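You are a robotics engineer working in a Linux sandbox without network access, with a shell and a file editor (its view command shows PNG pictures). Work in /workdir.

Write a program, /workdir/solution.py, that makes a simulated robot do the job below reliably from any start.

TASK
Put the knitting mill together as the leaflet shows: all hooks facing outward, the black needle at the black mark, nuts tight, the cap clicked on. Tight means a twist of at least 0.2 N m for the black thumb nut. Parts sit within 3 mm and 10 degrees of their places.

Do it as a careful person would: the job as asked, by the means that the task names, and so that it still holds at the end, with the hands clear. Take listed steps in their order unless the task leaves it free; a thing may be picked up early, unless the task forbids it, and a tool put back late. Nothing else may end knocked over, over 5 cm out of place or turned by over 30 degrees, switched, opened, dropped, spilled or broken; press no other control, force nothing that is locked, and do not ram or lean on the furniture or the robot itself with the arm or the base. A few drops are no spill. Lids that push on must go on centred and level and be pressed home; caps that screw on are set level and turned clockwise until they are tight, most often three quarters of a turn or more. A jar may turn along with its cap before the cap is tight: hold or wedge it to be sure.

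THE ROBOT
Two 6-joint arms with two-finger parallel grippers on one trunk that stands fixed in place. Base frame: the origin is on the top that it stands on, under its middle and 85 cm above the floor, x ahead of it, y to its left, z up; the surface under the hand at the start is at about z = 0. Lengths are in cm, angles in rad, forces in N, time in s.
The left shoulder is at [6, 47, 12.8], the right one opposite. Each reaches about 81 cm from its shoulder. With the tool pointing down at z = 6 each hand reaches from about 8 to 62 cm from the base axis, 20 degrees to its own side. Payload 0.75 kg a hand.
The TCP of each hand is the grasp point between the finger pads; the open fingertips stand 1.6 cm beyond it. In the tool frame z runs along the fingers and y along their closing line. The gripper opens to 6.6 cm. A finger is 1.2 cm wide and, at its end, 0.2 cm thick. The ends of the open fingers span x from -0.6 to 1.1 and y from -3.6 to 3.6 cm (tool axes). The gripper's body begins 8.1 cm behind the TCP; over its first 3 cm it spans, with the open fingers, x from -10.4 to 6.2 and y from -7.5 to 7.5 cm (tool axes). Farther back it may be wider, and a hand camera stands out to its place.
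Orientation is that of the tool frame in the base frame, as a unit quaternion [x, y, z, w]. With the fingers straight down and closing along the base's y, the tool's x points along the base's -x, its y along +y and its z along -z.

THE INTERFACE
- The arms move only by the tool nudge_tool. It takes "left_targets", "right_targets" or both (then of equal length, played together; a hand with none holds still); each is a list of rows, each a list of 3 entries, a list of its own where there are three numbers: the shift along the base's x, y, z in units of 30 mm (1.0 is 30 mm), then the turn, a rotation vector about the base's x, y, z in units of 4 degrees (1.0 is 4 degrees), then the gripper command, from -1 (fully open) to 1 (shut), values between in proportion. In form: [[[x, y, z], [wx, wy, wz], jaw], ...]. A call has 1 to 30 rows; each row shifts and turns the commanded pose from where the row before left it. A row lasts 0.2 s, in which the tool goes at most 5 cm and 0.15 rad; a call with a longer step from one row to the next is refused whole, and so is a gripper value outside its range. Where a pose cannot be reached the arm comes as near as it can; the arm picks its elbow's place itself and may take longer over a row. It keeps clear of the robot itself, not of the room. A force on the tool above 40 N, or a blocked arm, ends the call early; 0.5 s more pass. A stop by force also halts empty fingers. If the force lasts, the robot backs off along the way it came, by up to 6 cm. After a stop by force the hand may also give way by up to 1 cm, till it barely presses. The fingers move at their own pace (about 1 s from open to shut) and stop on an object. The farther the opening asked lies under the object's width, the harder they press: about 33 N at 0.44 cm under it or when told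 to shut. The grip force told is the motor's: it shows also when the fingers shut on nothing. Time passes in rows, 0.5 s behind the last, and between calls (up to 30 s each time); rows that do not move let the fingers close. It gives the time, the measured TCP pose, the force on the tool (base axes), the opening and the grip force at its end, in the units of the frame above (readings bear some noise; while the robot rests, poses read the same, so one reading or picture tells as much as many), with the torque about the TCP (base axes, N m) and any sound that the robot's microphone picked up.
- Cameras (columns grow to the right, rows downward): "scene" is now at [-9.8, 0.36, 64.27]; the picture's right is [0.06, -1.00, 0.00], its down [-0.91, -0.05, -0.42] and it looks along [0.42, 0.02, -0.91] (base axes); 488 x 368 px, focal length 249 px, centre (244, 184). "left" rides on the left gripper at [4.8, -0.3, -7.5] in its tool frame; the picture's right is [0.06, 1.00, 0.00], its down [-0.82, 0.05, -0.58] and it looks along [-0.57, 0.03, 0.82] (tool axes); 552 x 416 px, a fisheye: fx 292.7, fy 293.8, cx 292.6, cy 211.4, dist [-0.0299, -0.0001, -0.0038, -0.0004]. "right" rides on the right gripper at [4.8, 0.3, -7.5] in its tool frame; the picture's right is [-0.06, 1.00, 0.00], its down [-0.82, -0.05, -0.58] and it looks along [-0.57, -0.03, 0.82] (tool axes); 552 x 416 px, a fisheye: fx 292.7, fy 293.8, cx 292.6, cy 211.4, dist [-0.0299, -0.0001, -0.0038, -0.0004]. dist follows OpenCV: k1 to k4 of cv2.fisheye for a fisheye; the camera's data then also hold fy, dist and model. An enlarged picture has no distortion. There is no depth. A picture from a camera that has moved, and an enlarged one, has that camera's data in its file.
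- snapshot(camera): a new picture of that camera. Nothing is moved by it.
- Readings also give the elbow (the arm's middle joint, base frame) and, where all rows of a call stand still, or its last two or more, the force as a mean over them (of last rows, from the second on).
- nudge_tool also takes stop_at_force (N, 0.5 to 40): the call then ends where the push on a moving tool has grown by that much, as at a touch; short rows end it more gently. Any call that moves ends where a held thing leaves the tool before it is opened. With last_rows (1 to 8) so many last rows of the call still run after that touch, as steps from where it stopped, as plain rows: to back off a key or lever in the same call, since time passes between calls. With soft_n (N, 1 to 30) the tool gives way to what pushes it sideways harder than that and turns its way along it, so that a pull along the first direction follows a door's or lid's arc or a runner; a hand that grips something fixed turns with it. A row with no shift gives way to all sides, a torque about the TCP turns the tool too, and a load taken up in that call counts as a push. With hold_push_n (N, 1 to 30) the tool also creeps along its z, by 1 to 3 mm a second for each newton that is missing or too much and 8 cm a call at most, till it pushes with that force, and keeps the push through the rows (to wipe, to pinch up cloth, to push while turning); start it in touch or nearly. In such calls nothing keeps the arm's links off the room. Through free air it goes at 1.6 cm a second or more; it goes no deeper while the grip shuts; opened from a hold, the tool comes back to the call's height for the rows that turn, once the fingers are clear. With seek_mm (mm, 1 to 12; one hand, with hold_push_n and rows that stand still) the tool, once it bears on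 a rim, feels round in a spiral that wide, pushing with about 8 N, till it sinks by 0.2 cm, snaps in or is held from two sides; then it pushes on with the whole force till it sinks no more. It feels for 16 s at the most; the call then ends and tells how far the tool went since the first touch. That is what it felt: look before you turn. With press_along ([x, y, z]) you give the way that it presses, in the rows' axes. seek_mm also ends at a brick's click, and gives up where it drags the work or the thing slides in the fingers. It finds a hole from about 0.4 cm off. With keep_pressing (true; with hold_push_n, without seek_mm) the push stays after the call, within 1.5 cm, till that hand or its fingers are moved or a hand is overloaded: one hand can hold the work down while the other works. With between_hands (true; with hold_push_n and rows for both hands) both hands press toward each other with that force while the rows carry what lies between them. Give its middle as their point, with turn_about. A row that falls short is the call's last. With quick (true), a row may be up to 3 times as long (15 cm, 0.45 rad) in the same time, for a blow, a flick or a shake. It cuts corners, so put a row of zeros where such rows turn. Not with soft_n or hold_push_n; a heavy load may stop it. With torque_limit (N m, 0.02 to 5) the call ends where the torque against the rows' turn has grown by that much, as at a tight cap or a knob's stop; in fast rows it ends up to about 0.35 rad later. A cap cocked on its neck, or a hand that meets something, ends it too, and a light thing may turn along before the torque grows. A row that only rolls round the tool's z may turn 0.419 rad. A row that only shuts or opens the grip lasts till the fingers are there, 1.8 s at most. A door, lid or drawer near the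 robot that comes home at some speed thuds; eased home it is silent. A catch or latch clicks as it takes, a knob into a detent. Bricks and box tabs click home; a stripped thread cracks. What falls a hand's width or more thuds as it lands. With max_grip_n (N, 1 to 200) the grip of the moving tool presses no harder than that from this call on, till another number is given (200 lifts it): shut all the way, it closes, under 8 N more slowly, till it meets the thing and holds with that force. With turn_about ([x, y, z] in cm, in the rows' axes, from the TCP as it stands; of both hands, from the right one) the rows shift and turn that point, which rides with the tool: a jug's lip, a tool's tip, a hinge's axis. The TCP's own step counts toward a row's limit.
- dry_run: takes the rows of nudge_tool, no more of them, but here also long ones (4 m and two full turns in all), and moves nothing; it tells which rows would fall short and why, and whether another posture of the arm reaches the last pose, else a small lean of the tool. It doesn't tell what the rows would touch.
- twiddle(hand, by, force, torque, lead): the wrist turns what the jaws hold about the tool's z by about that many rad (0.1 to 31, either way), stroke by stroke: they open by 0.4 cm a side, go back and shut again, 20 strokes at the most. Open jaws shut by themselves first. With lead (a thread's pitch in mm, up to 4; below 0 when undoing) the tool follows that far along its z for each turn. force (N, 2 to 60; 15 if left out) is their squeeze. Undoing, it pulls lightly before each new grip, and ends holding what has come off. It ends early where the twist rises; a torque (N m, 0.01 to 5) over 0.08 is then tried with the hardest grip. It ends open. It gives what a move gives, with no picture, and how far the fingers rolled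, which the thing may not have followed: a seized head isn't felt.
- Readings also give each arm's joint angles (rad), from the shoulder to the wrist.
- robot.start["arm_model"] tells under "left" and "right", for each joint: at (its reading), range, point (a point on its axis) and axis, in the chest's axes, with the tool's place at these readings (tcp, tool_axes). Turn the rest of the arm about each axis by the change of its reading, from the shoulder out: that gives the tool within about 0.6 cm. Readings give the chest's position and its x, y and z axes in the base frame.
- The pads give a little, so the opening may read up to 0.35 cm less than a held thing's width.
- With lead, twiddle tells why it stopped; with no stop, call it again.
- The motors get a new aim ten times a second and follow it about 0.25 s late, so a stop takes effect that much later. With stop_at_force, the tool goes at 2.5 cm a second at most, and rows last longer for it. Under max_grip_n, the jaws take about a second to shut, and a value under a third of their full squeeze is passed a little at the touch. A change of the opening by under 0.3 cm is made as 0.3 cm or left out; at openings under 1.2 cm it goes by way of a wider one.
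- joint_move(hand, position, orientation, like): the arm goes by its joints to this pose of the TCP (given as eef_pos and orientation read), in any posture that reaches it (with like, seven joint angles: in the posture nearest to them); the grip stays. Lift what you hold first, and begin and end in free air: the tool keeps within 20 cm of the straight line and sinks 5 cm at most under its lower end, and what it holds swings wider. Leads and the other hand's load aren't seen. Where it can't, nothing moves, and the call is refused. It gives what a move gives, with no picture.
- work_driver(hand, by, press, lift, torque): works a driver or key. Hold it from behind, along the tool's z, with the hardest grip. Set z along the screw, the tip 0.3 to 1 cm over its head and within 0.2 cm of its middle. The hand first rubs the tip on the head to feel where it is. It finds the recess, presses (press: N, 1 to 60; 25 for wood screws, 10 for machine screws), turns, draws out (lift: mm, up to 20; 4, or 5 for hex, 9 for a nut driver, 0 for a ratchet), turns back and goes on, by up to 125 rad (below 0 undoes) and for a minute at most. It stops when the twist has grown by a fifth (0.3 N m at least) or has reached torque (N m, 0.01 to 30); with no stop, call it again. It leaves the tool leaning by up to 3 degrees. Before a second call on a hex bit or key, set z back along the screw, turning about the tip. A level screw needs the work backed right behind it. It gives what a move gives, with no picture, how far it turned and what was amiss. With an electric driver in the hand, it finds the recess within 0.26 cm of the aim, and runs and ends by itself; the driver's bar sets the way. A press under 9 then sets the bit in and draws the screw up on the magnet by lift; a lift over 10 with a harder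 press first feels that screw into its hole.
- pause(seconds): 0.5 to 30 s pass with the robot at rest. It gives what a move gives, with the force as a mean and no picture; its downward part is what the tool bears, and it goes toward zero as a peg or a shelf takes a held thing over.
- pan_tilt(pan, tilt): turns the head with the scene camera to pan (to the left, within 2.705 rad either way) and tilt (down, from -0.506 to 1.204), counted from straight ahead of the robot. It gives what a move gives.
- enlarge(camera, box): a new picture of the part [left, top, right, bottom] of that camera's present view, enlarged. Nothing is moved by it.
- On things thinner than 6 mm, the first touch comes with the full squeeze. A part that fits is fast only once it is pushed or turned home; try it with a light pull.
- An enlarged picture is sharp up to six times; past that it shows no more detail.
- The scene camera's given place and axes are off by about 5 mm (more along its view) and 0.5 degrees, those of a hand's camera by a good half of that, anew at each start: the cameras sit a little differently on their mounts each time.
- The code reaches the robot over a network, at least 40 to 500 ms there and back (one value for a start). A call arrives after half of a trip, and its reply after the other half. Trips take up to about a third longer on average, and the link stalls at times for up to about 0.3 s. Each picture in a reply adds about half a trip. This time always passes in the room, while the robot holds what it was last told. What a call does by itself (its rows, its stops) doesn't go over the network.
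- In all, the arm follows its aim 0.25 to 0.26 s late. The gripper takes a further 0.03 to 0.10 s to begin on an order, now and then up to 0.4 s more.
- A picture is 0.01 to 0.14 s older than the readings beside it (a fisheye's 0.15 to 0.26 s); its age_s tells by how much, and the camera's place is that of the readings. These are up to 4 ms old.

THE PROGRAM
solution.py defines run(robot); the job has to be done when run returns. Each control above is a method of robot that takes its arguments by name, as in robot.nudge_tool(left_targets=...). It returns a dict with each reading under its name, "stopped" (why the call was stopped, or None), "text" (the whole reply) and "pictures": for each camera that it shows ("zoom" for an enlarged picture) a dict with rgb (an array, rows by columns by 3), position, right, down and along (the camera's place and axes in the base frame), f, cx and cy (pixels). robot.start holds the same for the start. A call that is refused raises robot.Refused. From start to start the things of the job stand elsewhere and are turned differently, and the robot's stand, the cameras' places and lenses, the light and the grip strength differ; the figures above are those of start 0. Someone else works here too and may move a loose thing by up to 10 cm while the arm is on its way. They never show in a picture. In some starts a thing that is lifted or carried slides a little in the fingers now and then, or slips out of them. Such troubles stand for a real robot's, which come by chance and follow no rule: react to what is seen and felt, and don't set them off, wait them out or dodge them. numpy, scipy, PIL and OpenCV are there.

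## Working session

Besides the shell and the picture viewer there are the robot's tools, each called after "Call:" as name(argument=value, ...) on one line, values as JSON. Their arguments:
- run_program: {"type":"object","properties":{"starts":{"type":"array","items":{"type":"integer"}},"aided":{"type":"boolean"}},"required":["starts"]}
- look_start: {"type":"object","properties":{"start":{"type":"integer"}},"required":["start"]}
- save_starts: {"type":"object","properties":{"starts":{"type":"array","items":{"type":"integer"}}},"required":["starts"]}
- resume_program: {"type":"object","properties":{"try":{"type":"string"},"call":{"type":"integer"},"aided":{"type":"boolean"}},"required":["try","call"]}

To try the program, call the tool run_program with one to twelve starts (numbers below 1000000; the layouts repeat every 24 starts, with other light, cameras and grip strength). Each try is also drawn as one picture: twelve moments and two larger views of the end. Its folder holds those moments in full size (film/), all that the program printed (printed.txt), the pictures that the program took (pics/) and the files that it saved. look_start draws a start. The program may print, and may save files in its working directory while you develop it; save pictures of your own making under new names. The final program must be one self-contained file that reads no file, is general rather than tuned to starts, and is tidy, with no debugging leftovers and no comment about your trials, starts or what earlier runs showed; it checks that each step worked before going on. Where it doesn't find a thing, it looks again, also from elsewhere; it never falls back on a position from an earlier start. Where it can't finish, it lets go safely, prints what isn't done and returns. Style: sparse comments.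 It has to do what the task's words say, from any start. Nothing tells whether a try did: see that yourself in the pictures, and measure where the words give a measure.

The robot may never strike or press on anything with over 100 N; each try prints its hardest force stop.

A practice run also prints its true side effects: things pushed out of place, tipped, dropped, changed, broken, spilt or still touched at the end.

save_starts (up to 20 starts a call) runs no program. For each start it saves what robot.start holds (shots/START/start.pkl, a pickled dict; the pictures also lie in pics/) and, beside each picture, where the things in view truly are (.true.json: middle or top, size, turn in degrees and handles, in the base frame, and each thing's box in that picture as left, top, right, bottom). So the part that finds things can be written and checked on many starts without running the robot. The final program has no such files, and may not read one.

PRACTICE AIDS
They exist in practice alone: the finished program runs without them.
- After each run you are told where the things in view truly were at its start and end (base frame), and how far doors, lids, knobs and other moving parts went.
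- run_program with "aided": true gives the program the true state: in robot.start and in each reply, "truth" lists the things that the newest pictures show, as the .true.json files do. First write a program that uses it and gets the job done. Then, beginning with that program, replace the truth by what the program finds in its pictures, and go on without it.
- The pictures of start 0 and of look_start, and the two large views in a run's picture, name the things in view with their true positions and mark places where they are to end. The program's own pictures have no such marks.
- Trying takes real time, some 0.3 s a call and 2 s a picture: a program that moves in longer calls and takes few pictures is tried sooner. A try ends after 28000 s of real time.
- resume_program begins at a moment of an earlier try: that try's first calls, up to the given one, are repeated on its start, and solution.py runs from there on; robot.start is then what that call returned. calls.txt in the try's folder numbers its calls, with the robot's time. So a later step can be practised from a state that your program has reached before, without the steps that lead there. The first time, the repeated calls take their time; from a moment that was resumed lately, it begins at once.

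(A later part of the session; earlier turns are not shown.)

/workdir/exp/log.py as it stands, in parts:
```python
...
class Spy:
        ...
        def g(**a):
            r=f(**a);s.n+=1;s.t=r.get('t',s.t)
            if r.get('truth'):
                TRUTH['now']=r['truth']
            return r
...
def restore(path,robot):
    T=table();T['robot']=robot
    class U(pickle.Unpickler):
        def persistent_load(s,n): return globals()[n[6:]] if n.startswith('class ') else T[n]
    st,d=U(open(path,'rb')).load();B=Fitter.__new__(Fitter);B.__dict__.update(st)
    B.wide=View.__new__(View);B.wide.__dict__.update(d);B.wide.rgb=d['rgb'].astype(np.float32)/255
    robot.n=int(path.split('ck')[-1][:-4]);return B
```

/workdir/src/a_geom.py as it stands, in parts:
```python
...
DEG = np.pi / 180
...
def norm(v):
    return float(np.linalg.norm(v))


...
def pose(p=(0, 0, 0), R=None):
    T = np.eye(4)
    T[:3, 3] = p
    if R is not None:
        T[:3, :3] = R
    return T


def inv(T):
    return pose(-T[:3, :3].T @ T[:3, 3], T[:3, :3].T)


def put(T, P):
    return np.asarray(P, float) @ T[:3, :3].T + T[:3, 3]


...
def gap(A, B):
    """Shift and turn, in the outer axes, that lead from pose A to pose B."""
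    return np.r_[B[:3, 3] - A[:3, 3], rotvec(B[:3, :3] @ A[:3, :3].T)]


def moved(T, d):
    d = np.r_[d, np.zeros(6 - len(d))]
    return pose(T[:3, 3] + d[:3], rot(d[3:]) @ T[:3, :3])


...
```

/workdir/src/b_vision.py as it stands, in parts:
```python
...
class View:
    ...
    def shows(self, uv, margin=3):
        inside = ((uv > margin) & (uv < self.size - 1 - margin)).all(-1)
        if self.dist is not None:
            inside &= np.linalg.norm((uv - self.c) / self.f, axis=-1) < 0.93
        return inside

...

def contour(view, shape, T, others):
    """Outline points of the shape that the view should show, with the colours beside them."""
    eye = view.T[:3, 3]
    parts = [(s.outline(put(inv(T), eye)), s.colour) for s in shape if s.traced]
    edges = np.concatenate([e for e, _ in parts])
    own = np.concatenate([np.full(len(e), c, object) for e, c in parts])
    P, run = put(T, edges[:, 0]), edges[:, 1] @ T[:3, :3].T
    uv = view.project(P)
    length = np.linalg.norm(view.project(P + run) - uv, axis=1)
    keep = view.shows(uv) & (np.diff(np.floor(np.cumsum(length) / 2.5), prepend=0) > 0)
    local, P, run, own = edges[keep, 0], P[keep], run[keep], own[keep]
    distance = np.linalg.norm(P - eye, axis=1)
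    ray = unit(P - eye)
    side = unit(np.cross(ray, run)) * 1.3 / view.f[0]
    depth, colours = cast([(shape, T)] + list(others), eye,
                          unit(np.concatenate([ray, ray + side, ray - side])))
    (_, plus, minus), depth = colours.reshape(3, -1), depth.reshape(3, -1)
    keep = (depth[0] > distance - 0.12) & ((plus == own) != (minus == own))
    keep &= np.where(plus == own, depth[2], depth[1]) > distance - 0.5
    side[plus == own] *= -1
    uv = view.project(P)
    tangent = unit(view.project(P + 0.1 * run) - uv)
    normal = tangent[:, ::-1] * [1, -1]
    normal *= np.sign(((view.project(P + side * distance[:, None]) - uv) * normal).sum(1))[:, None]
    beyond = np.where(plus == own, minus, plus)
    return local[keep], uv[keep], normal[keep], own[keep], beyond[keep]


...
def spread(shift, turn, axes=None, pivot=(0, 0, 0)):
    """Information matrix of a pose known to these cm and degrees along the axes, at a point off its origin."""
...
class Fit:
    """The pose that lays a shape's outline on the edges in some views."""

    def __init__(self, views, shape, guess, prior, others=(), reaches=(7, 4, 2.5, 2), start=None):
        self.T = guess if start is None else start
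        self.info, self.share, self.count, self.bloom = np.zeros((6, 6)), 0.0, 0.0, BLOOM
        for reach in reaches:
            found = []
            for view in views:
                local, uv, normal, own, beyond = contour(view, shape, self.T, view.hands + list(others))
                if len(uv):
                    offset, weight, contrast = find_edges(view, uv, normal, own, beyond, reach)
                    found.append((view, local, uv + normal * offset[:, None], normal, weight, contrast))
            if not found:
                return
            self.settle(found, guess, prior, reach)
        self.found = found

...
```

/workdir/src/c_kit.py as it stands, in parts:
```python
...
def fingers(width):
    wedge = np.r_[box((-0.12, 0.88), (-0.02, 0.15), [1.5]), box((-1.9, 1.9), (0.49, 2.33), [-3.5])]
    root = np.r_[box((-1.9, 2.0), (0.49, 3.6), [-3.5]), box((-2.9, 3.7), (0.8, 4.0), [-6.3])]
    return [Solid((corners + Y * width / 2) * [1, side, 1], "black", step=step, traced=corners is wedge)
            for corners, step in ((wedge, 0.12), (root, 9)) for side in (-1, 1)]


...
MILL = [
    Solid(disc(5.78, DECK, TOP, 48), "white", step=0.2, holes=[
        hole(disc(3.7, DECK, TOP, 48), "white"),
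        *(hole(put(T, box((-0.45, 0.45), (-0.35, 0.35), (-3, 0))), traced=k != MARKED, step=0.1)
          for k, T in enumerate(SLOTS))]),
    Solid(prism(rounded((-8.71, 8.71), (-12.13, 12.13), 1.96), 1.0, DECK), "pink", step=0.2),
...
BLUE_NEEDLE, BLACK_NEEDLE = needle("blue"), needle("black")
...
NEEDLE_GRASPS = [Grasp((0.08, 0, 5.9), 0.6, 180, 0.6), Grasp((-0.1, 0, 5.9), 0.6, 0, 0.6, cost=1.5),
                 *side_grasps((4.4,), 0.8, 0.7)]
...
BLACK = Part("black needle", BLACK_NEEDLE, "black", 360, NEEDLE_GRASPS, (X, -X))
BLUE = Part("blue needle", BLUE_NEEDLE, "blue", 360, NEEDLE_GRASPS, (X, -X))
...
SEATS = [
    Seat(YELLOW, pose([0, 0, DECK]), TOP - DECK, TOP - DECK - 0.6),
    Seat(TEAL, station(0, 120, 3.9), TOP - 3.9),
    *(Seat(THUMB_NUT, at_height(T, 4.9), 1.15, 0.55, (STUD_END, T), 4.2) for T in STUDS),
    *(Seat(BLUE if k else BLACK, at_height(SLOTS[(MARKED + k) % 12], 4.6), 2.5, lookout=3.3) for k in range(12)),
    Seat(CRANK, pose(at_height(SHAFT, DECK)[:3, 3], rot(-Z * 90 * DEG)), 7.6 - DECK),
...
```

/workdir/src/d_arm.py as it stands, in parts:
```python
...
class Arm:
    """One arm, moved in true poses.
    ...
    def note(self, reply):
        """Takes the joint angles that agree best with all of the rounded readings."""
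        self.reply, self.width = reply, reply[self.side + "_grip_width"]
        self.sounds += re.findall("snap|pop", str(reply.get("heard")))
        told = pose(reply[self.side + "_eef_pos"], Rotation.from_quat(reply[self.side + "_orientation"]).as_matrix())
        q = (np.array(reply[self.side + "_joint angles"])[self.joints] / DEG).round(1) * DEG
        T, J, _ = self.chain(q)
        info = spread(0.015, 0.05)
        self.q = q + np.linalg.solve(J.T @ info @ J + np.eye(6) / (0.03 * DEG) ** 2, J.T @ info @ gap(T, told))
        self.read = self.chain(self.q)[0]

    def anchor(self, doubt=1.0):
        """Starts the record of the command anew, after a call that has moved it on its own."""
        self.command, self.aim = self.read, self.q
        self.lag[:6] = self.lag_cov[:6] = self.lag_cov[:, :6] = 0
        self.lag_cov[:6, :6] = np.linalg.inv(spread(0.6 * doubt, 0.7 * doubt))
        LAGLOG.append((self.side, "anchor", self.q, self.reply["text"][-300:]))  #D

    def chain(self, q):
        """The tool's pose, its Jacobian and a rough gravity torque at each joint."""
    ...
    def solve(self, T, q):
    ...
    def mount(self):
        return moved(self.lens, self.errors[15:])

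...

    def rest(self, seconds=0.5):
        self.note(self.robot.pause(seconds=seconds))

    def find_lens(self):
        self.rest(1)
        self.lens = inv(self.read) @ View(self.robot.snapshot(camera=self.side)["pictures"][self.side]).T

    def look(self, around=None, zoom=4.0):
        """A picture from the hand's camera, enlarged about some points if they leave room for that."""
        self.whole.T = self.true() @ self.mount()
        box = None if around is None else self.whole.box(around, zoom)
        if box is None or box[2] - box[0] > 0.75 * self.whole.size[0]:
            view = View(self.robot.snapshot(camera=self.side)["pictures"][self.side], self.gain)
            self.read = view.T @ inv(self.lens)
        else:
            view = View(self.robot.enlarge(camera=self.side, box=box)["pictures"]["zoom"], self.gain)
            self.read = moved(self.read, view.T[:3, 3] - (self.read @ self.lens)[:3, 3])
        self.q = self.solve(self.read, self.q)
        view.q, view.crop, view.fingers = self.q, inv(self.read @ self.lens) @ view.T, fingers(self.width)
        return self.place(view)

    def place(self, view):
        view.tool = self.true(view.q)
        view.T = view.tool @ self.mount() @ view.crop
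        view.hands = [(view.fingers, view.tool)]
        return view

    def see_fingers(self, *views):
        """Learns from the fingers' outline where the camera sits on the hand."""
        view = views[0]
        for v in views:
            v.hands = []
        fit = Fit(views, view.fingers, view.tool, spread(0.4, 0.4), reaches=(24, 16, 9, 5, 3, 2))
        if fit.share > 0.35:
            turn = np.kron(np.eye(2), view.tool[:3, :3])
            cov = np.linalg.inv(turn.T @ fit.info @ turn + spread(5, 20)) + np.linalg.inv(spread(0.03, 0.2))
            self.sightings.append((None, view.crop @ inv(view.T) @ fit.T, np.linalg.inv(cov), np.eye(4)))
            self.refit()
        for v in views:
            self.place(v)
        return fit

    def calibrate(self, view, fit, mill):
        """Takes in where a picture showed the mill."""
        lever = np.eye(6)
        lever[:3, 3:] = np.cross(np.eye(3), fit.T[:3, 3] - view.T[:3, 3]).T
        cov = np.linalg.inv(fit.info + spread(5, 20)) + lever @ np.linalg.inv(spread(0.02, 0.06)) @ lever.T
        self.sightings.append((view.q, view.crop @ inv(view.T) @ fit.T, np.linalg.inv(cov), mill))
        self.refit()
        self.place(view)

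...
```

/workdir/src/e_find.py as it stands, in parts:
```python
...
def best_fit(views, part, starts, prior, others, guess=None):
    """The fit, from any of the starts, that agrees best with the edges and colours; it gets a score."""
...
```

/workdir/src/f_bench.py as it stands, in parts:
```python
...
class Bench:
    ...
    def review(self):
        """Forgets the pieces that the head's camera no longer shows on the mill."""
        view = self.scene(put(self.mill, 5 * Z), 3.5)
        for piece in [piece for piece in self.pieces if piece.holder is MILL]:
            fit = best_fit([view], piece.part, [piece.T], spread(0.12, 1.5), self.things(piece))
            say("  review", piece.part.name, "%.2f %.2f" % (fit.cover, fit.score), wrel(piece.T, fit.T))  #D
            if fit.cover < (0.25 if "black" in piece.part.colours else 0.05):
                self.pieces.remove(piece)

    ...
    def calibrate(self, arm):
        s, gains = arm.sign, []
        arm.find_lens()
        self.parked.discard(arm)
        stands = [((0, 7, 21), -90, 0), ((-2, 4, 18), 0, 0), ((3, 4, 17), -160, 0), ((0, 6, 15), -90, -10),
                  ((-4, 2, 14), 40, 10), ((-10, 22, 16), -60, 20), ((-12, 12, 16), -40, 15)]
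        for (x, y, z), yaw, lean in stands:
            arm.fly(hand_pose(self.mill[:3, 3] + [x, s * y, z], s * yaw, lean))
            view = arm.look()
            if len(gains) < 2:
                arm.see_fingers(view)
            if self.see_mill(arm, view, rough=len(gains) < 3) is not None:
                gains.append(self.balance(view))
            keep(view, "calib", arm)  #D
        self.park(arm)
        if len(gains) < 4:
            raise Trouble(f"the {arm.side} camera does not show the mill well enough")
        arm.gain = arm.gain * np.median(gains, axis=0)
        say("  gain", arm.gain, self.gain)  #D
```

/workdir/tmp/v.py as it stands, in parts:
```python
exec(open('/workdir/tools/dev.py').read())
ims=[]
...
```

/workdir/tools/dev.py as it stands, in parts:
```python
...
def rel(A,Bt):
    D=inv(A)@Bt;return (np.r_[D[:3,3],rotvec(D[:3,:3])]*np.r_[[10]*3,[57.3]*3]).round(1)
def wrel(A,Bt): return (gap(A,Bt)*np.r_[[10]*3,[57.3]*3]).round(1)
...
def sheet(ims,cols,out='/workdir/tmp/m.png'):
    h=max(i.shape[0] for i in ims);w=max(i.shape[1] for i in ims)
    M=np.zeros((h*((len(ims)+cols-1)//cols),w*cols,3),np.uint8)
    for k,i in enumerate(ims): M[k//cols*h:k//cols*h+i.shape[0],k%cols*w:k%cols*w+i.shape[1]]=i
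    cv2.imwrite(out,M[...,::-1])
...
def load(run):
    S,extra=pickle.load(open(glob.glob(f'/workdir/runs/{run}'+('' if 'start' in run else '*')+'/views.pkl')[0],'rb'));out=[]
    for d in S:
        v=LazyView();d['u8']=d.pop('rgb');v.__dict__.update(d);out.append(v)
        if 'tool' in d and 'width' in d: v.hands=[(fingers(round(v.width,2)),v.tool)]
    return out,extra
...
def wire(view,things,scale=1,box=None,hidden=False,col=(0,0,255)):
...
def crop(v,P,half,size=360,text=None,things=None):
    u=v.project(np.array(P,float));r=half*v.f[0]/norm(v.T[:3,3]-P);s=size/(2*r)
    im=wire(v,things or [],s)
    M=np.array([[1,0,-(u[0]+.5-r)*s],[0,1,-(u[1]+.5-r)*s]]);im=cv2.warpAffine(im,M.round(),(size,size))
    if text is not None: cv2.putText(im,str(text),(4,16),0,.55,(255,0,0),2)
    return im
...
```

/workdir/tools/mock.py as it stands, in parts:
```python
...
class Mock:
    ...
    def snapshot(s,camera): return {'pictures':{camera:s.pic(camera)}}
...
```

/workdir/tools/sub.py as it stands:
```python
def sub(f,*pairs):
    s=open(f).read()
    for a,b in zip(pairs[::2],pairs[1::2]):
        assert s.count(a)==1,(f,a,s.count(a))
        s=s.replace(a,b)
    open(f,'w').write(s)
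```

View /workdir/tmp/m.png

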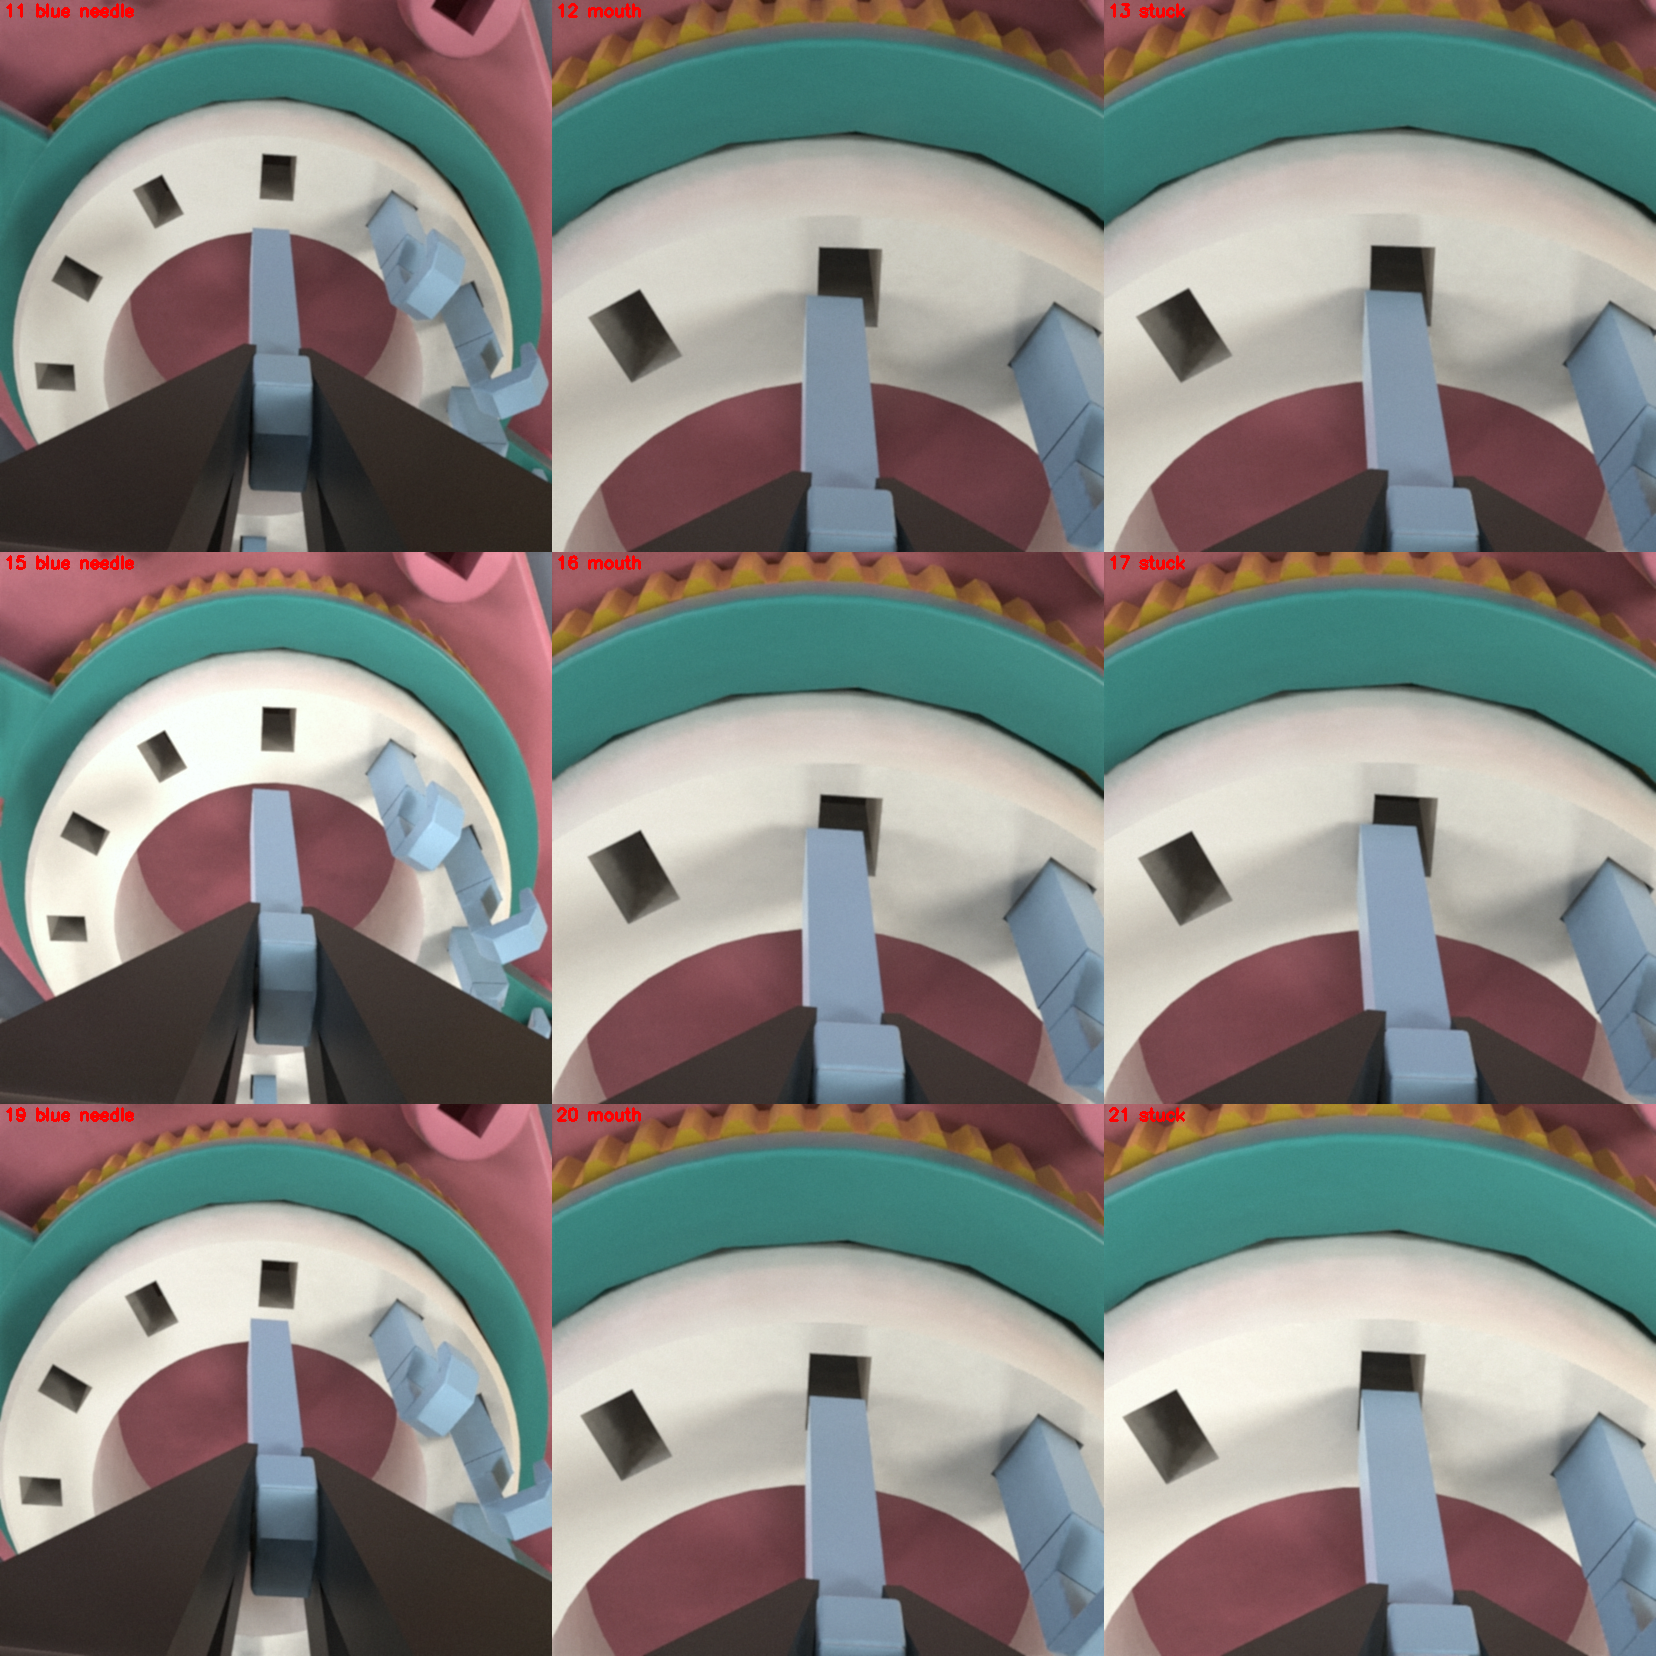

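```bash
cd /workdir && cat > tmp/a.py <<'E'
exec(open('tools/dev.py').read())
V,_=load('023_start2')
ims=[]
for i in (11,12,15,16,19,20):
    v=V[i];th=[(MILL,v.mill),(BLUE_NEEDLE,v.T0)]+v.hands
    im=wire(v,th,1.5);cv2.putText(im,'%d %s'%(i,v.tag),(4,16),0,.55,(255,0,0),2);ims.append(im[:,200:700])
sheet(ims,3) if 0 else sheet([ims[k] for k in (0,2,4,1,3,5)],3)
E
python3 tmp/a.py
```

```text
(no output)
```

View /workdir/tmp/m.png

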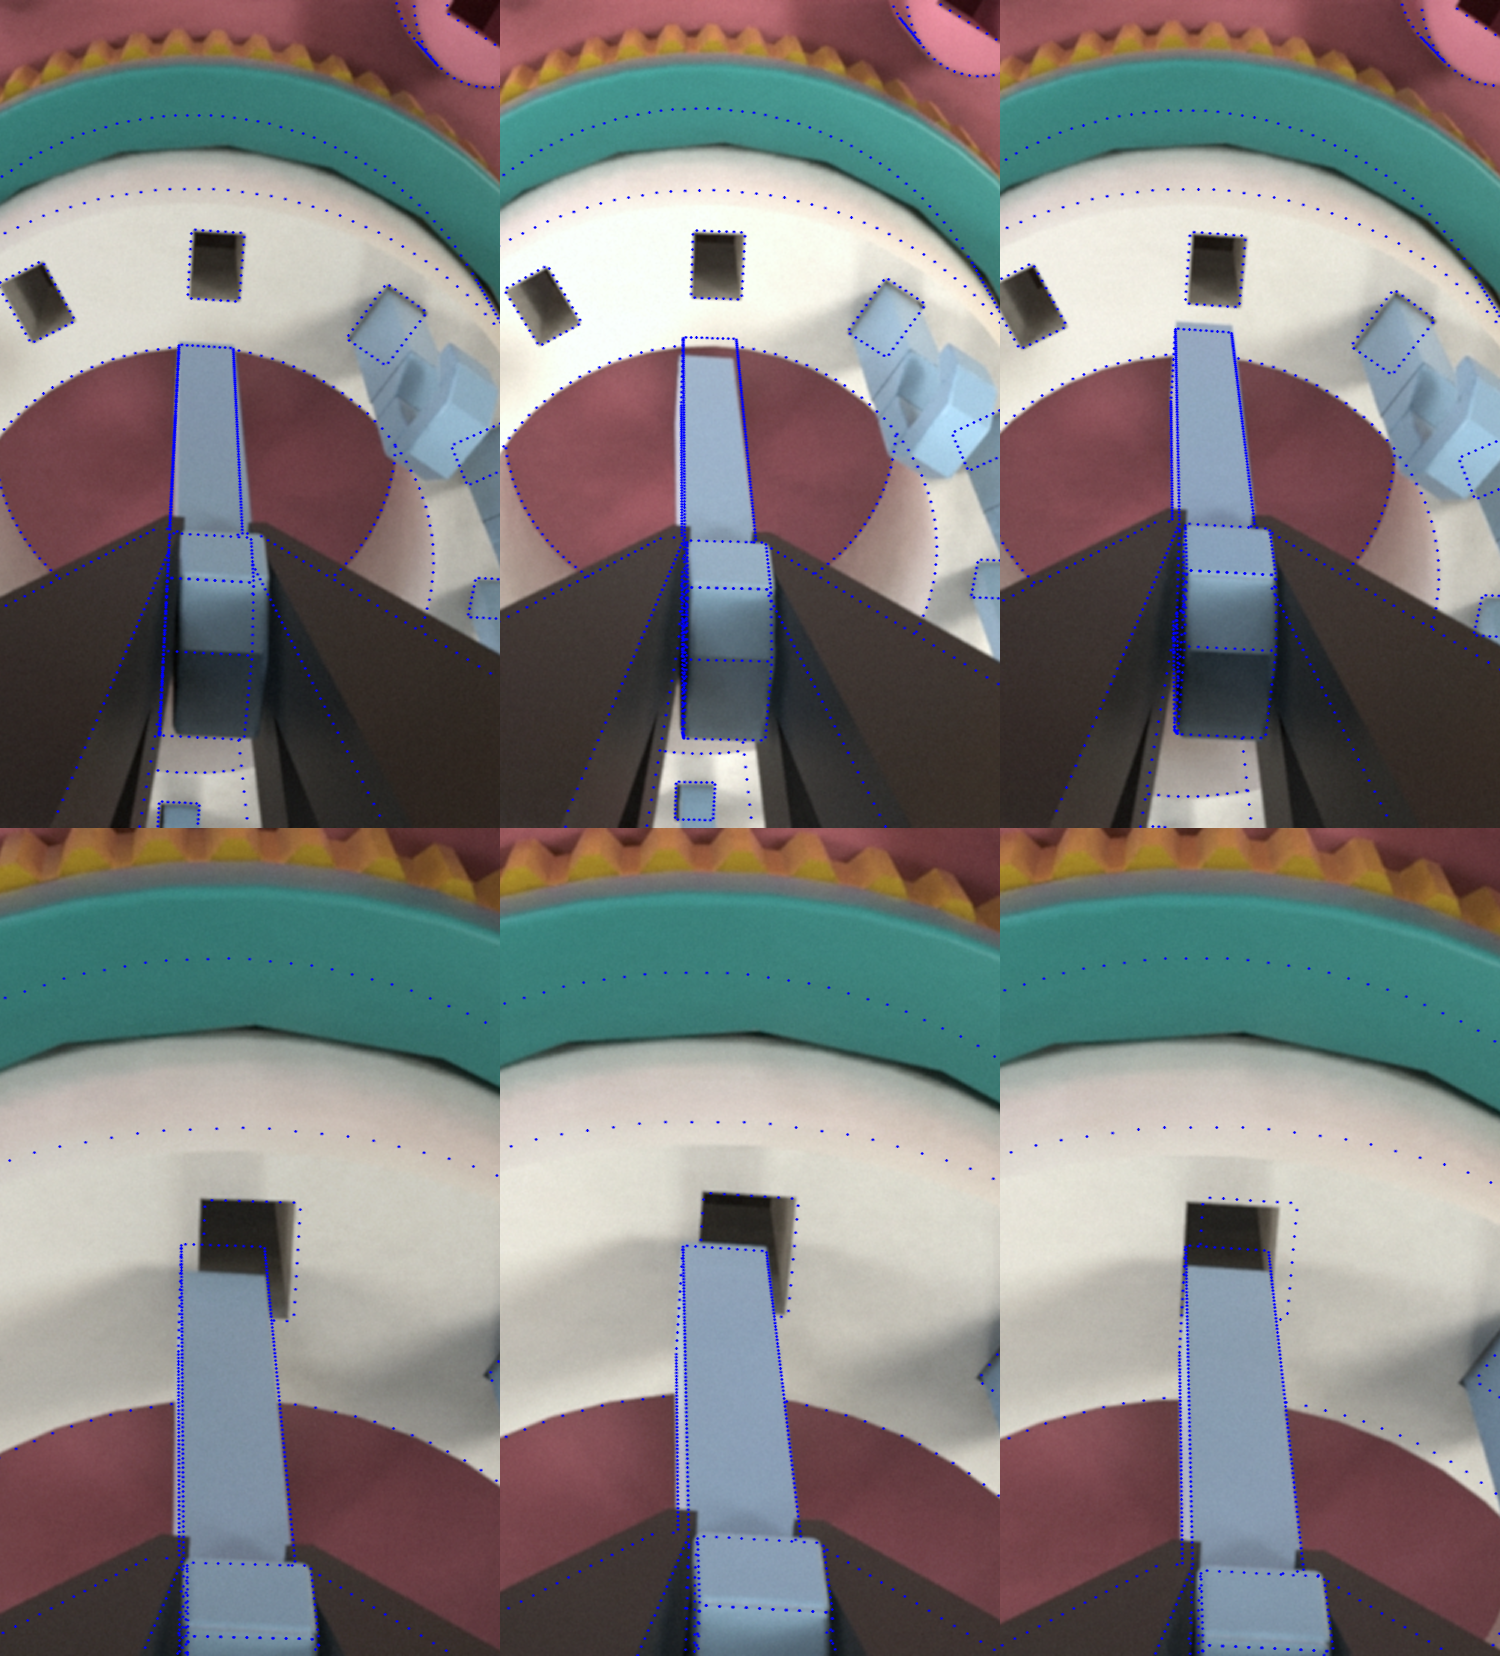

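```bash
cd /workdir && cat > tmp/a.py <<'E'
exec(open('tools/dev.py').read())
V,_=load('023_start2')
seat=11
for i,v in enumerate(V):
    if v.tag in('mouth','stuck'):
        k=min(range(4,16),key=lambda k:norm((v.mill@SEATS[k].T)[:2,3]-v.T0[:2,3]))
        E=v.mill@SEATS[k].T
        print(i,v.tag,k,rel(E,v.T0),'cam',put(inv(E),v.T[:3,3]),'tool',rel(E@NEEDLE_GRASPS[0].T,v.tool))
E
python3 tmp/a.py
```

```text
3 mouth 11 [-1.6  1.8 26.7 -0.1 -0.1  0. ] cam [ 5.391  0.59  17.521] tool [ -1.   -3.  -27.5  -0.9  -1.4   1.5]
4 stuck 11 [-1.7 -1.7 23.6 -1.7  0.2 -0. ] cam [ 5.44   0.675 17.169] tool [ -0.8  -1.5 -24.3  -2.6  -1.6   1.5]
7 mouth 11 [-2.2  1.6 29.1  0.1  0.  -0.2] cam [ 4.903  0.586 17.81 ] tool [ -2.5  -2.3 -28.   -0.7   1.    0.5]
12 mouth 12 [-1.4  2.2 25.8  0.   0.  -0.2] cam [ 5.508  0.677 17.177] tool [ -1.4  -3.5 -25.2  -1.3  -2.5   1.5]
13 stuck 12 [-2.  -0.6 23.6 -1.   0.6  0.1] cam [ 5.594  0.694 16.891] tool [ -1.3  -1.9 -23.   -2.3  -3.    1.2]
16 mouth 12 [-1.5  2.  28.  -0.  -0.1 -0.1] cam [ 5.041  0.888 17.48 ] tool [ -2.5  -3.  -25.8  -1.6   0.   -0.6]
17 stuck 12 [-2.8  0.1 25.  -1.   0.8 -0. ] cam [ 5.126  0.97  17.08 ] tool [ -2.8  -2.2 -22.8  -2.6  -0.9  -0.8]
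20 mouth 12 [-1.1  1.8 27.7  0.1 -0.1 -0.2] cam [ 5.535  0.86  17.242] tool [ -1.5  -2.8 -26.3  -1.7  -2.8  -0.4]
21 stuck 12 [-3.1 -0.1 23.8 -1.1  1.  -0.1] cam [ 5.599  0.962 16.73 ] tool [ -2.3  -2.2 -22.4  -2.8  -3.9  -0.4]
24 mouth 12 [-1.5  2.1 28.  -0.2  0.1  0. ] cam [ 5.485  0.95  17.266] tool [ -1.7  -3.3 -26.3  -1.6  -2.6  -0.9]
25 stuck 12 [-2.8 -0.1 23.8 -1.1  0.8 -0. ] cam [ 5.53   0.958 16.768] tool [ -2.2  -2.2 -22.2  -2.5  -3.4  -0.9]
28 mouth 12 [-0.5  1.6 26.4 -0.2  0.1  0.1] cam [ 5.797  0.875 17.005] tool [ -0.4  -2.8 -25.1  -1.6  -3.9  -0.7]
33 mouth 13 [-1.   1.7 28.4 -0.1  0.1 -0.1] cam [ 5.287  0.701 17.488] tool [ -1.5  -2.7 -26.8  -0.9  -1.    0. ]
34 stuck 13 [-4.1 -0.2 24.6 -0.8  1.5  0.2] cam [ 5.33   0.722 16.964] tool [ -3.   -1.6 -23.   -1.6  -2.4  -0.3]
37 mouth 13 [-0.8  1.3 27.8 -0.1 -0.1 -0.1] cam [ 5.493  0.738 17.188] tool [ -1.5  -2.3 -25.4  -1.3  -2.5  -0.2]
42 mouth 14 [-0.3  1.7 27.9  0.1  0.1  0. ] cam [ 5.167  0.598 17.597] tool [ -1.4  -2.3 -26.9  -0.3   0.   -0.1]
47 mouth 15 [-0.2  1.2 28.3  0.   0.2  0.1] cam [ 5.294  0.485 17.617] tool [ -0.4  -2.3 -27.3  -0.7  -0.1   1.4]
```

```bash
cd /workdir && ls runs/023_start2 runs/023_start2/pics | head -30; sed -n 470,490p runs/023_start2/calls.txt | cut -c1-250; head -20 runs/023_start2/calls.txt | cut -c1-250; cat runs/023_start2/pics/$(ls runs/023_start2/pics | grep json | head -1)
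```

```text
runs/023_start2:
calls.txt
film
film.png
lag.pkl
log.txt
pics
printed.txt
solution.py
views.pkl

runs/023_start2/pics:
518_zoom.json
518_zoom.png
523_zoom.json
523_zoom.png
532_left.json
532_left.png
533_zoom.json
533_zoom.png
539_zoom.json
539_zoom.png
542_zoom.json
542_zoom.png
544_left.json
544_left.png
545_zoom.json
545_zoom.png
548_zoom.json
548_zoom.png
470 783.4 s nudge_tool
471 783.5 s enlarge
472 785.0 s nudge_tool
473 786.2 s nudge_tool
474 787.6 s nudge_tool
475 788.6 s nudge_tool
476 790.4 s nudge_tool
477 797.1 s nudge_tool
478 799.9 s nudge_tool
479 800.0 s snapshot
480 800.1 s enlarge
481 802.6 s nudge_tool
482 803.8 s nudge_tool
483 805.0 s nudge_tool
484 806.2 s nudge_tool
485 807.4 s nudge_tool
486 807.5 s enlarge
487 808.7 s nudge_tool
488 810.4 s nudge_tool
489 810.4 s enlarge
490 812.7 s nudge_tool
1 2.4 s nudge_tool
2 5.0 s nudge_tool
3 9.3 s nudge_tool
4 11.9 s nudge_tool
5 13.1 s pan_tilt
6 13.1 s snapshot
7 13.3 s enlarge
8 13.5 s snapshot
9 16.2 s enlarge
10 16.4 s enlarge
11 16.6 s enlarge
12 17.1 s enlarge
13 17.9 s enlarge
14 18.4 s enlarge
15 18.7 s enlarge
16 19.7 s enlarge
17 20.7 s enlarge
18 23.5 s pause
19 23.6 s snapshot
20 28.1 s nudge_tool
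{"position": [33.39, -0.62, 22.67], "right": [-0.0657, -0.9975, 0.0249], "down": [-0.8246, 0.0684, 0.5616], "along": [-0.5619, 0.0164, -0.8271], "f": 896.3, "cx": 315.2, "cy": 577.7, "age_s": 0.246}
```

```bash
cd /workdir && cat > tmp/a.py <<'E'
exec(open('tools/dev.py').read())
exec(open('exp/log.py').read())
import __main__
class R: n=0
for run,ck in (('022_start2',466),('022_start10',674)):
    B=restore(f'runs/{run}/ck{ck}.pkl',R())
    st=pickle.load(open(f'shots/{run.split("start")[1]}/start.pkl','rb'))
    for a in B.arms:
        told=pose(st[a.side+'_eef_pos'],Rotation.from_quat(st[a.side+'_orientation']).as_matrix())
        L=inv(told)@View(st['pictures'][a.side]).T
        print(run,a.side,a.lens[:3,3],L[:3,3],rel(L,a.lens),a.errors[15:18]*10,a.errors[18:]/DEG)
        r=a.reply
        told=pose(r[a.side+"_eef_pos"], Rotation.from_quat(r[a.side + "_orientation"]).as_matrix())
        q=np.array(r[a.side + "_joint angles"])[a.joints]
        print('   chain-told',wrel(told,a.chain(q)[0]),wrel(told,a.read))
E
python3 tmp/a.py
```

```text
022_start2 left [ 4.84 -0.22 -7.51] [ 4.82 -0.22 -7.52] [ 0.  -0.3 -0.1 -0.1  0.1 -0. ] [ 7.29 -0.99 -6.  ] [-0.08 -0.2  -0.23]
   chain-told [ 0.3  0.1 -0.1  0.  -0.1  0.1] [ 0.1  0.  -0.1 -0.  -0.   0.1]
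022_start2 right [ 4.76  0.27 -7.54] [ 4.78  0.26 -7.57] [ 0.1  0.   0.4  0.  -0.   0.1] [-0.49  3.02  0.16] [ 0.05 -0.22  0.46]
   chain-told [ 0.4  0.4 -0.5  0.1 -0.1  0. ] [ 0.4 -0.2 -0.1  0.1 -0.1  0. ]
022_start10 left [ 4.77 -0.37 -7.55] [ 4.79 -0.39 -7.55] [ 0.2  0.2  0.1 -0.  -0.   0.1] [ 3.69 -3.12 -3.29] [-0.02 -0.58 -0.21]
   chain-told [-0.1 -0.1 -0.2 -0.   0.1  0. ] [ 0.7 -1.   0.1 -0.   0.   0. ]
022_start10 right [ 4.77  0.26 -7.53] [ 4.74  0.25 -7.52] [ 0.1 -0.2 -0.3 -0.   0.   0. ] [ 3.26 -0.26 -2.4 ] [-0.03 -0.13 -0.18]
   chain-told [ 0.4  0.1  0.  -0.  -0.   0. ] [ 0.1  0.1  0.  -0.  -0.   0. ]
```

```bash
cd /workdir && cat > tmp/a.py <<'E'
exec(open('tools/dev.py').read())
exec(open('exp/log.py').read())
class R: n=0
B=restore('runs/022_start2/ck466.pkl',R());a=B.arms[0]
V,_=load('023_start2')
L=pickle.load(open('runs/023_start2/lag.pkl','rb'))
Q=np.array([l[-1] for l in L if len(l)==8 and l[0]=='left'])
for i,v in enumerate(V[:24]):
    k=np.linalg.norm(Q-v.q,axis=1).argmin()
    print(i,v.tag,(v.q-Q[k])*1000,wrel(a.chain(Q[k])[0],a.chain(v.q)[0]),'crop',rel(np.eye(4),v.crop))
E
python3 tmp/a.py
```

```text
0 blue needle [-1.18  0.27  0.64 -0.03 -0.91 -1.17] [ 0.4  0.1 -0.3  0.  -0.   0. ] crop [ 0.  0.  0. -0.  0.  0.]
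1 wide [ 3.86 -6.79 11.9  -0.73 -3.47  3.38] [-2.4  0.9 -0.2  0.1  0.  -0. ] crop [ 0.  0.  0.  0.  0. -0.]
2 blue needle [ 3.86 -6.79 11.9  -0.73 -3.47  3.38] [-2.4  0.9 -0.2  0.1  0.  -0. ] crop [ 0.  0.  0.  0.  0. -0.]
3 mouth [ 4.09 -5.89 10.21  0.02 -4.42  3.98] [-2.5  0.4 -0.2  0.  -0.  -0. ] crop [ 0.   0.   0.   0.1 -0.1  0. ]
4 stuck [ 4.   -6.26 11.07 -0.09 -4.91  3.89] [-2.5  0.6 -0.3  0.  -0.   0. ] crop [ 0.  -0.   0.   0.  -0.1 -0.1]
5 wide [ 4.1  -6.2  10.69 -0.48 -2.95  3.82] [-2.5  0.7 -0.2  0.1  0.  -0. ] crop [ 0.  0.  0. -0.  0. -0.]
6 blue needle [ 3.92 -6.01 10.38 -0.48 -2.83  3.64] [-2.4  0.7 -0.2  0.1  0.  -0. ] crop [ 0.  0.  0. -0.  0. -0.]
7 mouth [ 4.36 -6.28 10.75  0.04 -4.4   4.43] [-2.6  0.5 -0.1 -0.   0.  -0. ] crop [ 0.   0.   0.   0.1 -0.1 -0. ]
8 blue needle [ 3.88 -5.8  10.08  0.   -4.19  3.98] [-2.3  0.5 -0.2 -0.   0.  -0. ] crop [ 0.  -0.   0.   0.  -0.1 -0. ]
9 blue needle [-0.15  0.59 -0.58 -0.   -0.02 -0.15] [ 0.1 -0.2 -0.   0.   0.  -0. ] crop [ 0.  0.  0. -0.  0.  0.]
10 wide [ 4.15 -2.03  3.81  0.36  0.53  4.88] [-2.2  0.  -0.2  0.1  0.1  0. ] crop [ 0.  0. -0.  0. -0.  0.]
11 blue needle [ 4.15 -2.03  3.81  0.36  0.53  4.88] [-2.2  0.  -0.2  0.1  0.1  0. ] crop [ 0.  0.  0.  0.  0. -0.]
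12 mouth [ 6.32 -0.46  2.81  1.8  -0.49  0.38] [-3.3 -0.9 -0.6  0.1  0.1 -0.3] crop [ 0.   0.   0.   0.1 -0.1 -0. ]
13 stuck [ 4.25 -3.78  5.99 -0.17 -2.31  4.22] [-2.2  0.1 -0.  -0.  -0.   0. ] crop [ 0.   0.   0.   0.  -0.1 -0.1]
14 wide [ 4.35 -2.17  3.32 -0.1   0.33  3.32] [-2.2 -0.1  0.   0.1  0.  -0.1] crop [ 0.  0.  0.  0. -0. -0.]
15 blue needle [ 4.35 -2.17  3.32 -0.1   0.33  3.32] [-2.2 -0.1  0.   0.1  0.  -0.1] crop [ 0.  0.  0. -0.  0. -0.]
16 mouth [ 4.96 -2.35  4.91 -0.01 -2.49  4.99] [-2.4 -0.3 -0.4  0.   0.  -0. ] crop [ 0.   0.   0.   0.1 -0.1 -0. ]
17 stuck [ 4.32 -2.9   4.67 -0.11 -1.72  4.36] [-2.2 -0.1 -0.   0.  -0.   0. ] crop [ 0.   0.   0.   0.  -0.1 -0. ]
18 wide [ 4.53 -2.04  3.45 -0.16 -0.07  4.53] [-2.2 -0.2 -0.1  0.1  0.  -0. ] crop [ 0.  0. -0. -0. -0.  0.]
19 blue needle [ 4.53 -2.04  3.45 -0.16 -0.07  4.53] [-2.2 -0.2 -0.1  0.1  0.  -0. ] crop [ 0.  0.  0. -0.  0.  0.]
20 mouth [ 4.54 -2.33  4.38 -0.13 -2.17  4.51] [-2.2 -0.3 -0.2 -0.  -0.   0. ] crop [ 0.   0.   0.   0.1 -0.   0. ]
21 stuck [ 5.11 -2.88  4.45 -0.29 -1.73  5.11] [-2.5 -0.3  0.  -0.  -0.   0. ] crop [ 0.   0.   0.   0.1 -0.1 -0. ]
22 wide [ 5.2  -1.54  2.52 -0.41  1.05  5.29] [-2.5 -0.3 -0.1  0.1  0.   0. ] crop [ 0.  0.  0. -0.  0.  0.]
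23 blue needle [ 5.2  -1.56  2.22 -0.41  1.37  5.3 ] [-2.5 -0.3  0.   0.1  0.   0. ] crop [ 0.  0.  0.  0. -0.  0.]
```

```bash
cd /workdir && cat > tmp/a.py <<'E'
exec(open('tools/dev.py').read())
for run in ('022_start2','022_start10','022_start0','022_start12'):
    V,_=load(run)
    C=np.array([rel(np.eye(4),v.crop) for v in V if 'crop' in v.__dict__])
    print(run,abs(C).max(0))
    L=pickle.load(open(f'runs/{run}/lag.pkl','rb'))
    st=pickle.load(open(f'shots/{run.split("start")[1]}/start.pkl','rb'))
    class R: start=st
    for side in('left','right'):
        a=Arm(R,side,[])
        Q=np.array([l[-1] for l in L if len(l)==8 and l[0]==side])
        A=[];b=[];rr=[]
        for v in V:
            if v.__dict__.get('side')==side:
                k=np.linalg.norm(Q-v.q,axis=1).argmin()
                if norm(Q[k]-v.q)>.03: continue
                T=a.chain(Q[k])[0];g=gap(T,a.chain(v.q)[0])
                A.append(np.c_[np.eye(3),T[:3,:3]]);b.append(g[:3]*10);rr.append(g[3:]/DEG)
        A=np.concatenate(A);b=np.concatenate(b);x=np.linalg.solve(A.T@A+.1*np.eye(6),A.T@b)
        e=(b-A@x).reshape(-1,3)
        print('  ',side,len(e),x,'mad',np.median(abs(e),0),'p90',np.percentile(abs(e),90,0),'rot p90',np.percentile(np.abs(rr),90,0))
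E
python3 tmp/a.py
```

```text
022_start2 [0.  0.  0.  0.1 0.1 0.1]
   left 158 [-0.947  0.575  0.183 -1.171 -0.749  0.314] mad [0.093 0.098 0.131] p90 [0.315 0.236 0.272] rot p90 [0.112 0.063 0.063]
   right 51 [-0.043 -0.27   0.184 -0.086  0.144  0.294] mad [0.143 0.105 0.08 ] p90 [0.341 0.32  0.355] rot p90 [0.134 0.084 0.039]
022_start10 [0.  0.  0.  0.1 0.1 0.1]
   left 53 [-0.315 -1.     0.283 -0.029  0.834  0.405] mad [0.089 0.102 0.162] p90 [0.234 0.23  0.387] rot p90 [0.072 0.067 0.067]
   right 57 [ 0.268  0.019 -0.421  0.014  0.346 -0.256] mad [0.116 0.109 0.152] p90 [0.477 0.31  0.302] rot p90 [0.051 0.061 0.07 ]
022_start0 [0.  0.  0.  0.1 0.1 0.1]
   left 10 [ 0.321  0.842  0.132  0.332 -0.865 -0.018] mad [0.113 0.075 0.108] p90 [0.227 0.186 0.217] rot p90 [0.058 0.045 0.032]
   right 18 [-0.008  0.295  0.451  0.352 -0.179 -0.084] mad [0.222 0.182 0.61 ] p90 [1.472 0.934 2.022] rot p90 [0.151 0.21  0.215]
022_start12 [0.  0.  0.  0.1 0.  0. ]
   left 14 [ 1.117 -0.639  0.154  1.167  0.844  0.291] mad [0.079 0.069 0.107] p90 [0.236 0.214 0.215] rot p90 [0.019 0.056 0.057]
   right 8 [-0.082  0.244  0.21  -0.122 -0.144  0.205] mad [0.095 0.085 0.103] p90 [0.166 0.125 0.192] rot p90 [0.073 0.028 0.064]
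```

```bash
cd /workdir && cat tools/sub.py && cat > tmp/e.py <<'E'
exec(open('tools/sub.py').read())
sub('src/d_arm.py','''    def find_lens(self):
        self.rest(1)
        self.lens = inv(self.read) @ View(self.robot.snapshot(camera=self.side)["pictures"][self.side]).T

''','',
'''            self.read = view.T @ inv(self.lens)
''','',
'''            self.read = moved(self.read, view.T[:3, 3] - (self.read @ self.lens)[:3, 3])
        self.q = self.solve(self.read, self.q)
        view.q, view.crop, view.fingers = self.q, inv(self.read @ self.lens) @ view.T, fingers(self.width)
''','''        view.q, view.fingers = self.q, fingers(self.width)
''',
'view.T = view.tool @ self.mount() @ view.crop','view.T = view.tool @ self.mount()',
'(None, view.crop @ inv(view.T) @ fit.T,','(None, inv(view.T) @ fit.T,',
'(view.q, view.crop @ inv(view.T) @ fit.T,','(view.q, inv(view.T) @ fit.T,',
'''    def rest(self, seconds=0.5):
        self.note(self.robot.pause(seconds=seconds))

''','',
'''        self.read = self.chain(self.q)[0]
''','',
'self.command, self.aim = self.read, self.q','self.command, self.aim = self.chain(self.q)[0], self.q')
sub('src/f_bench.py','''        arm.find_lens()
''','')
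sub('src/b_vision.py','''reaches=(7, 4, 2.5, 2), start=None):''','''reaches=(7, 4, 2.5, 2), start=None, below=np.inf):''',
'''                local, uv, normal, own, beyond = contour(view, shape, self.T, view.hands + list(others))
''','''                local, uv, normal, own, beyond = contour(view, shape, self.T, view.hands + list(others), below)
''',
'def contour(view, shape, T, others):','def contour(view, shape, T, others, below=np.inf):',
'''keep = view.shows(uv) & (np.diff(''','''keep = view.shows(uv) & (edges[:, 0, 2] < below) & (np.diff(''')
E
python3 tmp/e.py; grep -n "\.read\b\|rest(\|crop" src/*.py
cat > tmp/a.py <<'E'
exec(open('tools/dev.py').read())
V,_=load(sys.argv[1])
ims=[]
for i,v in enumerate(V):
    if 'needle' in v.tag and V[i-1].tag=='wide':
        part=BLUE if 'blue' in v.tag else BLACK
        tool=v.tool;T=tool@inv(NEEDLE_GRASPS[0].T);others=[(MILL,v.mill)]
        lever=T[:3,:3]@NEEDLE_GRASPS[0].centre
        f=best_fit([v],part,[T],spread([0.1,0.06,0.1],[0.5,2,1.2],tool,lever),others)
        g=Fit([v],part.shape,f.T,spread([0.02,0.02,0.02],[0.7,3,0.3],tool,lever),others,(18,10,5,3),below=1.5)
        print(i,'%.2f %.2f'%(f.share,g.share),rel(T,f.T),rel(T,g.T),g.count)
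        ims+=[np.concatenate([crop(v,put(T,[.4,0,.9]),.8,200,i,[(part.shape,x.T)]) for x in (f,g)])]
sheet(ims[:32],8)
E
python3 tmp/a.py 023_start2
```

```text
def sub(f,*pairs):
    s=open(f).read()
    for a,b in zip(pairs[::2],pairs[1::2]):
        assert s.count(a)==1,(f,a,s.count(a))
        s=s.replace(a,b)
    open(f,'w').write(s)
2 0.41 0.36 [ 1.   0.  -0.8  0.9 -1.5  1.5] [ 0.5 -0.  -0.8  0.8 -1.   1.4] 16.52801361854638
6 0.40 0.64 [ 0.9  0.3 -0.4  1.2 -1.2  1.7] [-1.3  0.1 -0.3  1.1  1.   1.4] 28.352593602502473
11 0.35 0.49 [ 1.8  0.2  0.1  1.3 -2.   0.7] [ 1.5  0.2  0.1  1.2 -1.7  0.6] 22.495694297795254
15 0.55 0.94 [ 0.7  0.8  1.3  1.7 -0.4 -1.1] [ 0.7  0.8  1.4  1.7 -0.4 -1.1] 41.37992290620329
19 0.44 0.42 [ 3.5  0.9  1.2  1.9 -3.  -0.5] [ 3.5  0.9  1.2  1.7 -3.  -0.5] 20.30425748950737
23 0.49 0.62 [ 2.7  0.6  1.1  1.5 -2.4 -1.4] [ 2.5  0.6  1.1  1.5 -2.1 -1.4] 28.383233725281162
27 0.43 0.56 [ 3.9  0.5  1.   1.4 -3.6 -1. ] [ 4.2  0.6  1.   1.5 -4.  -1. ] 26.444795310582293
32 0.56 0.60 [ 1.7  0.1  1.4  0.8 -1.1 -0.2] [ 0.6  0.1  1.4  0.8 -0.  -0.3] 26.843339670738644
36 0.53 0.62 [ 3.5  0.5  2.3  1.2 -2.7 -0.4] [ 3.5  0.5  2.3  1.2 -2.7 -0.5] 29.170521037600537
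41 0.67 0.90 [ 1.  -0.2  0.9  0.5  0.1 -0.1] [ 1.  -0.2  0.9  0.5  0.1 -0.2] 40.466124873553134
46 0.46 0.63 [ 0.4 -0.2  0.8  0.7 -0.1  1.4] [ 0.4 -0.1  0.8  0.8 -0.1  1.1] 29.17259308885716
```

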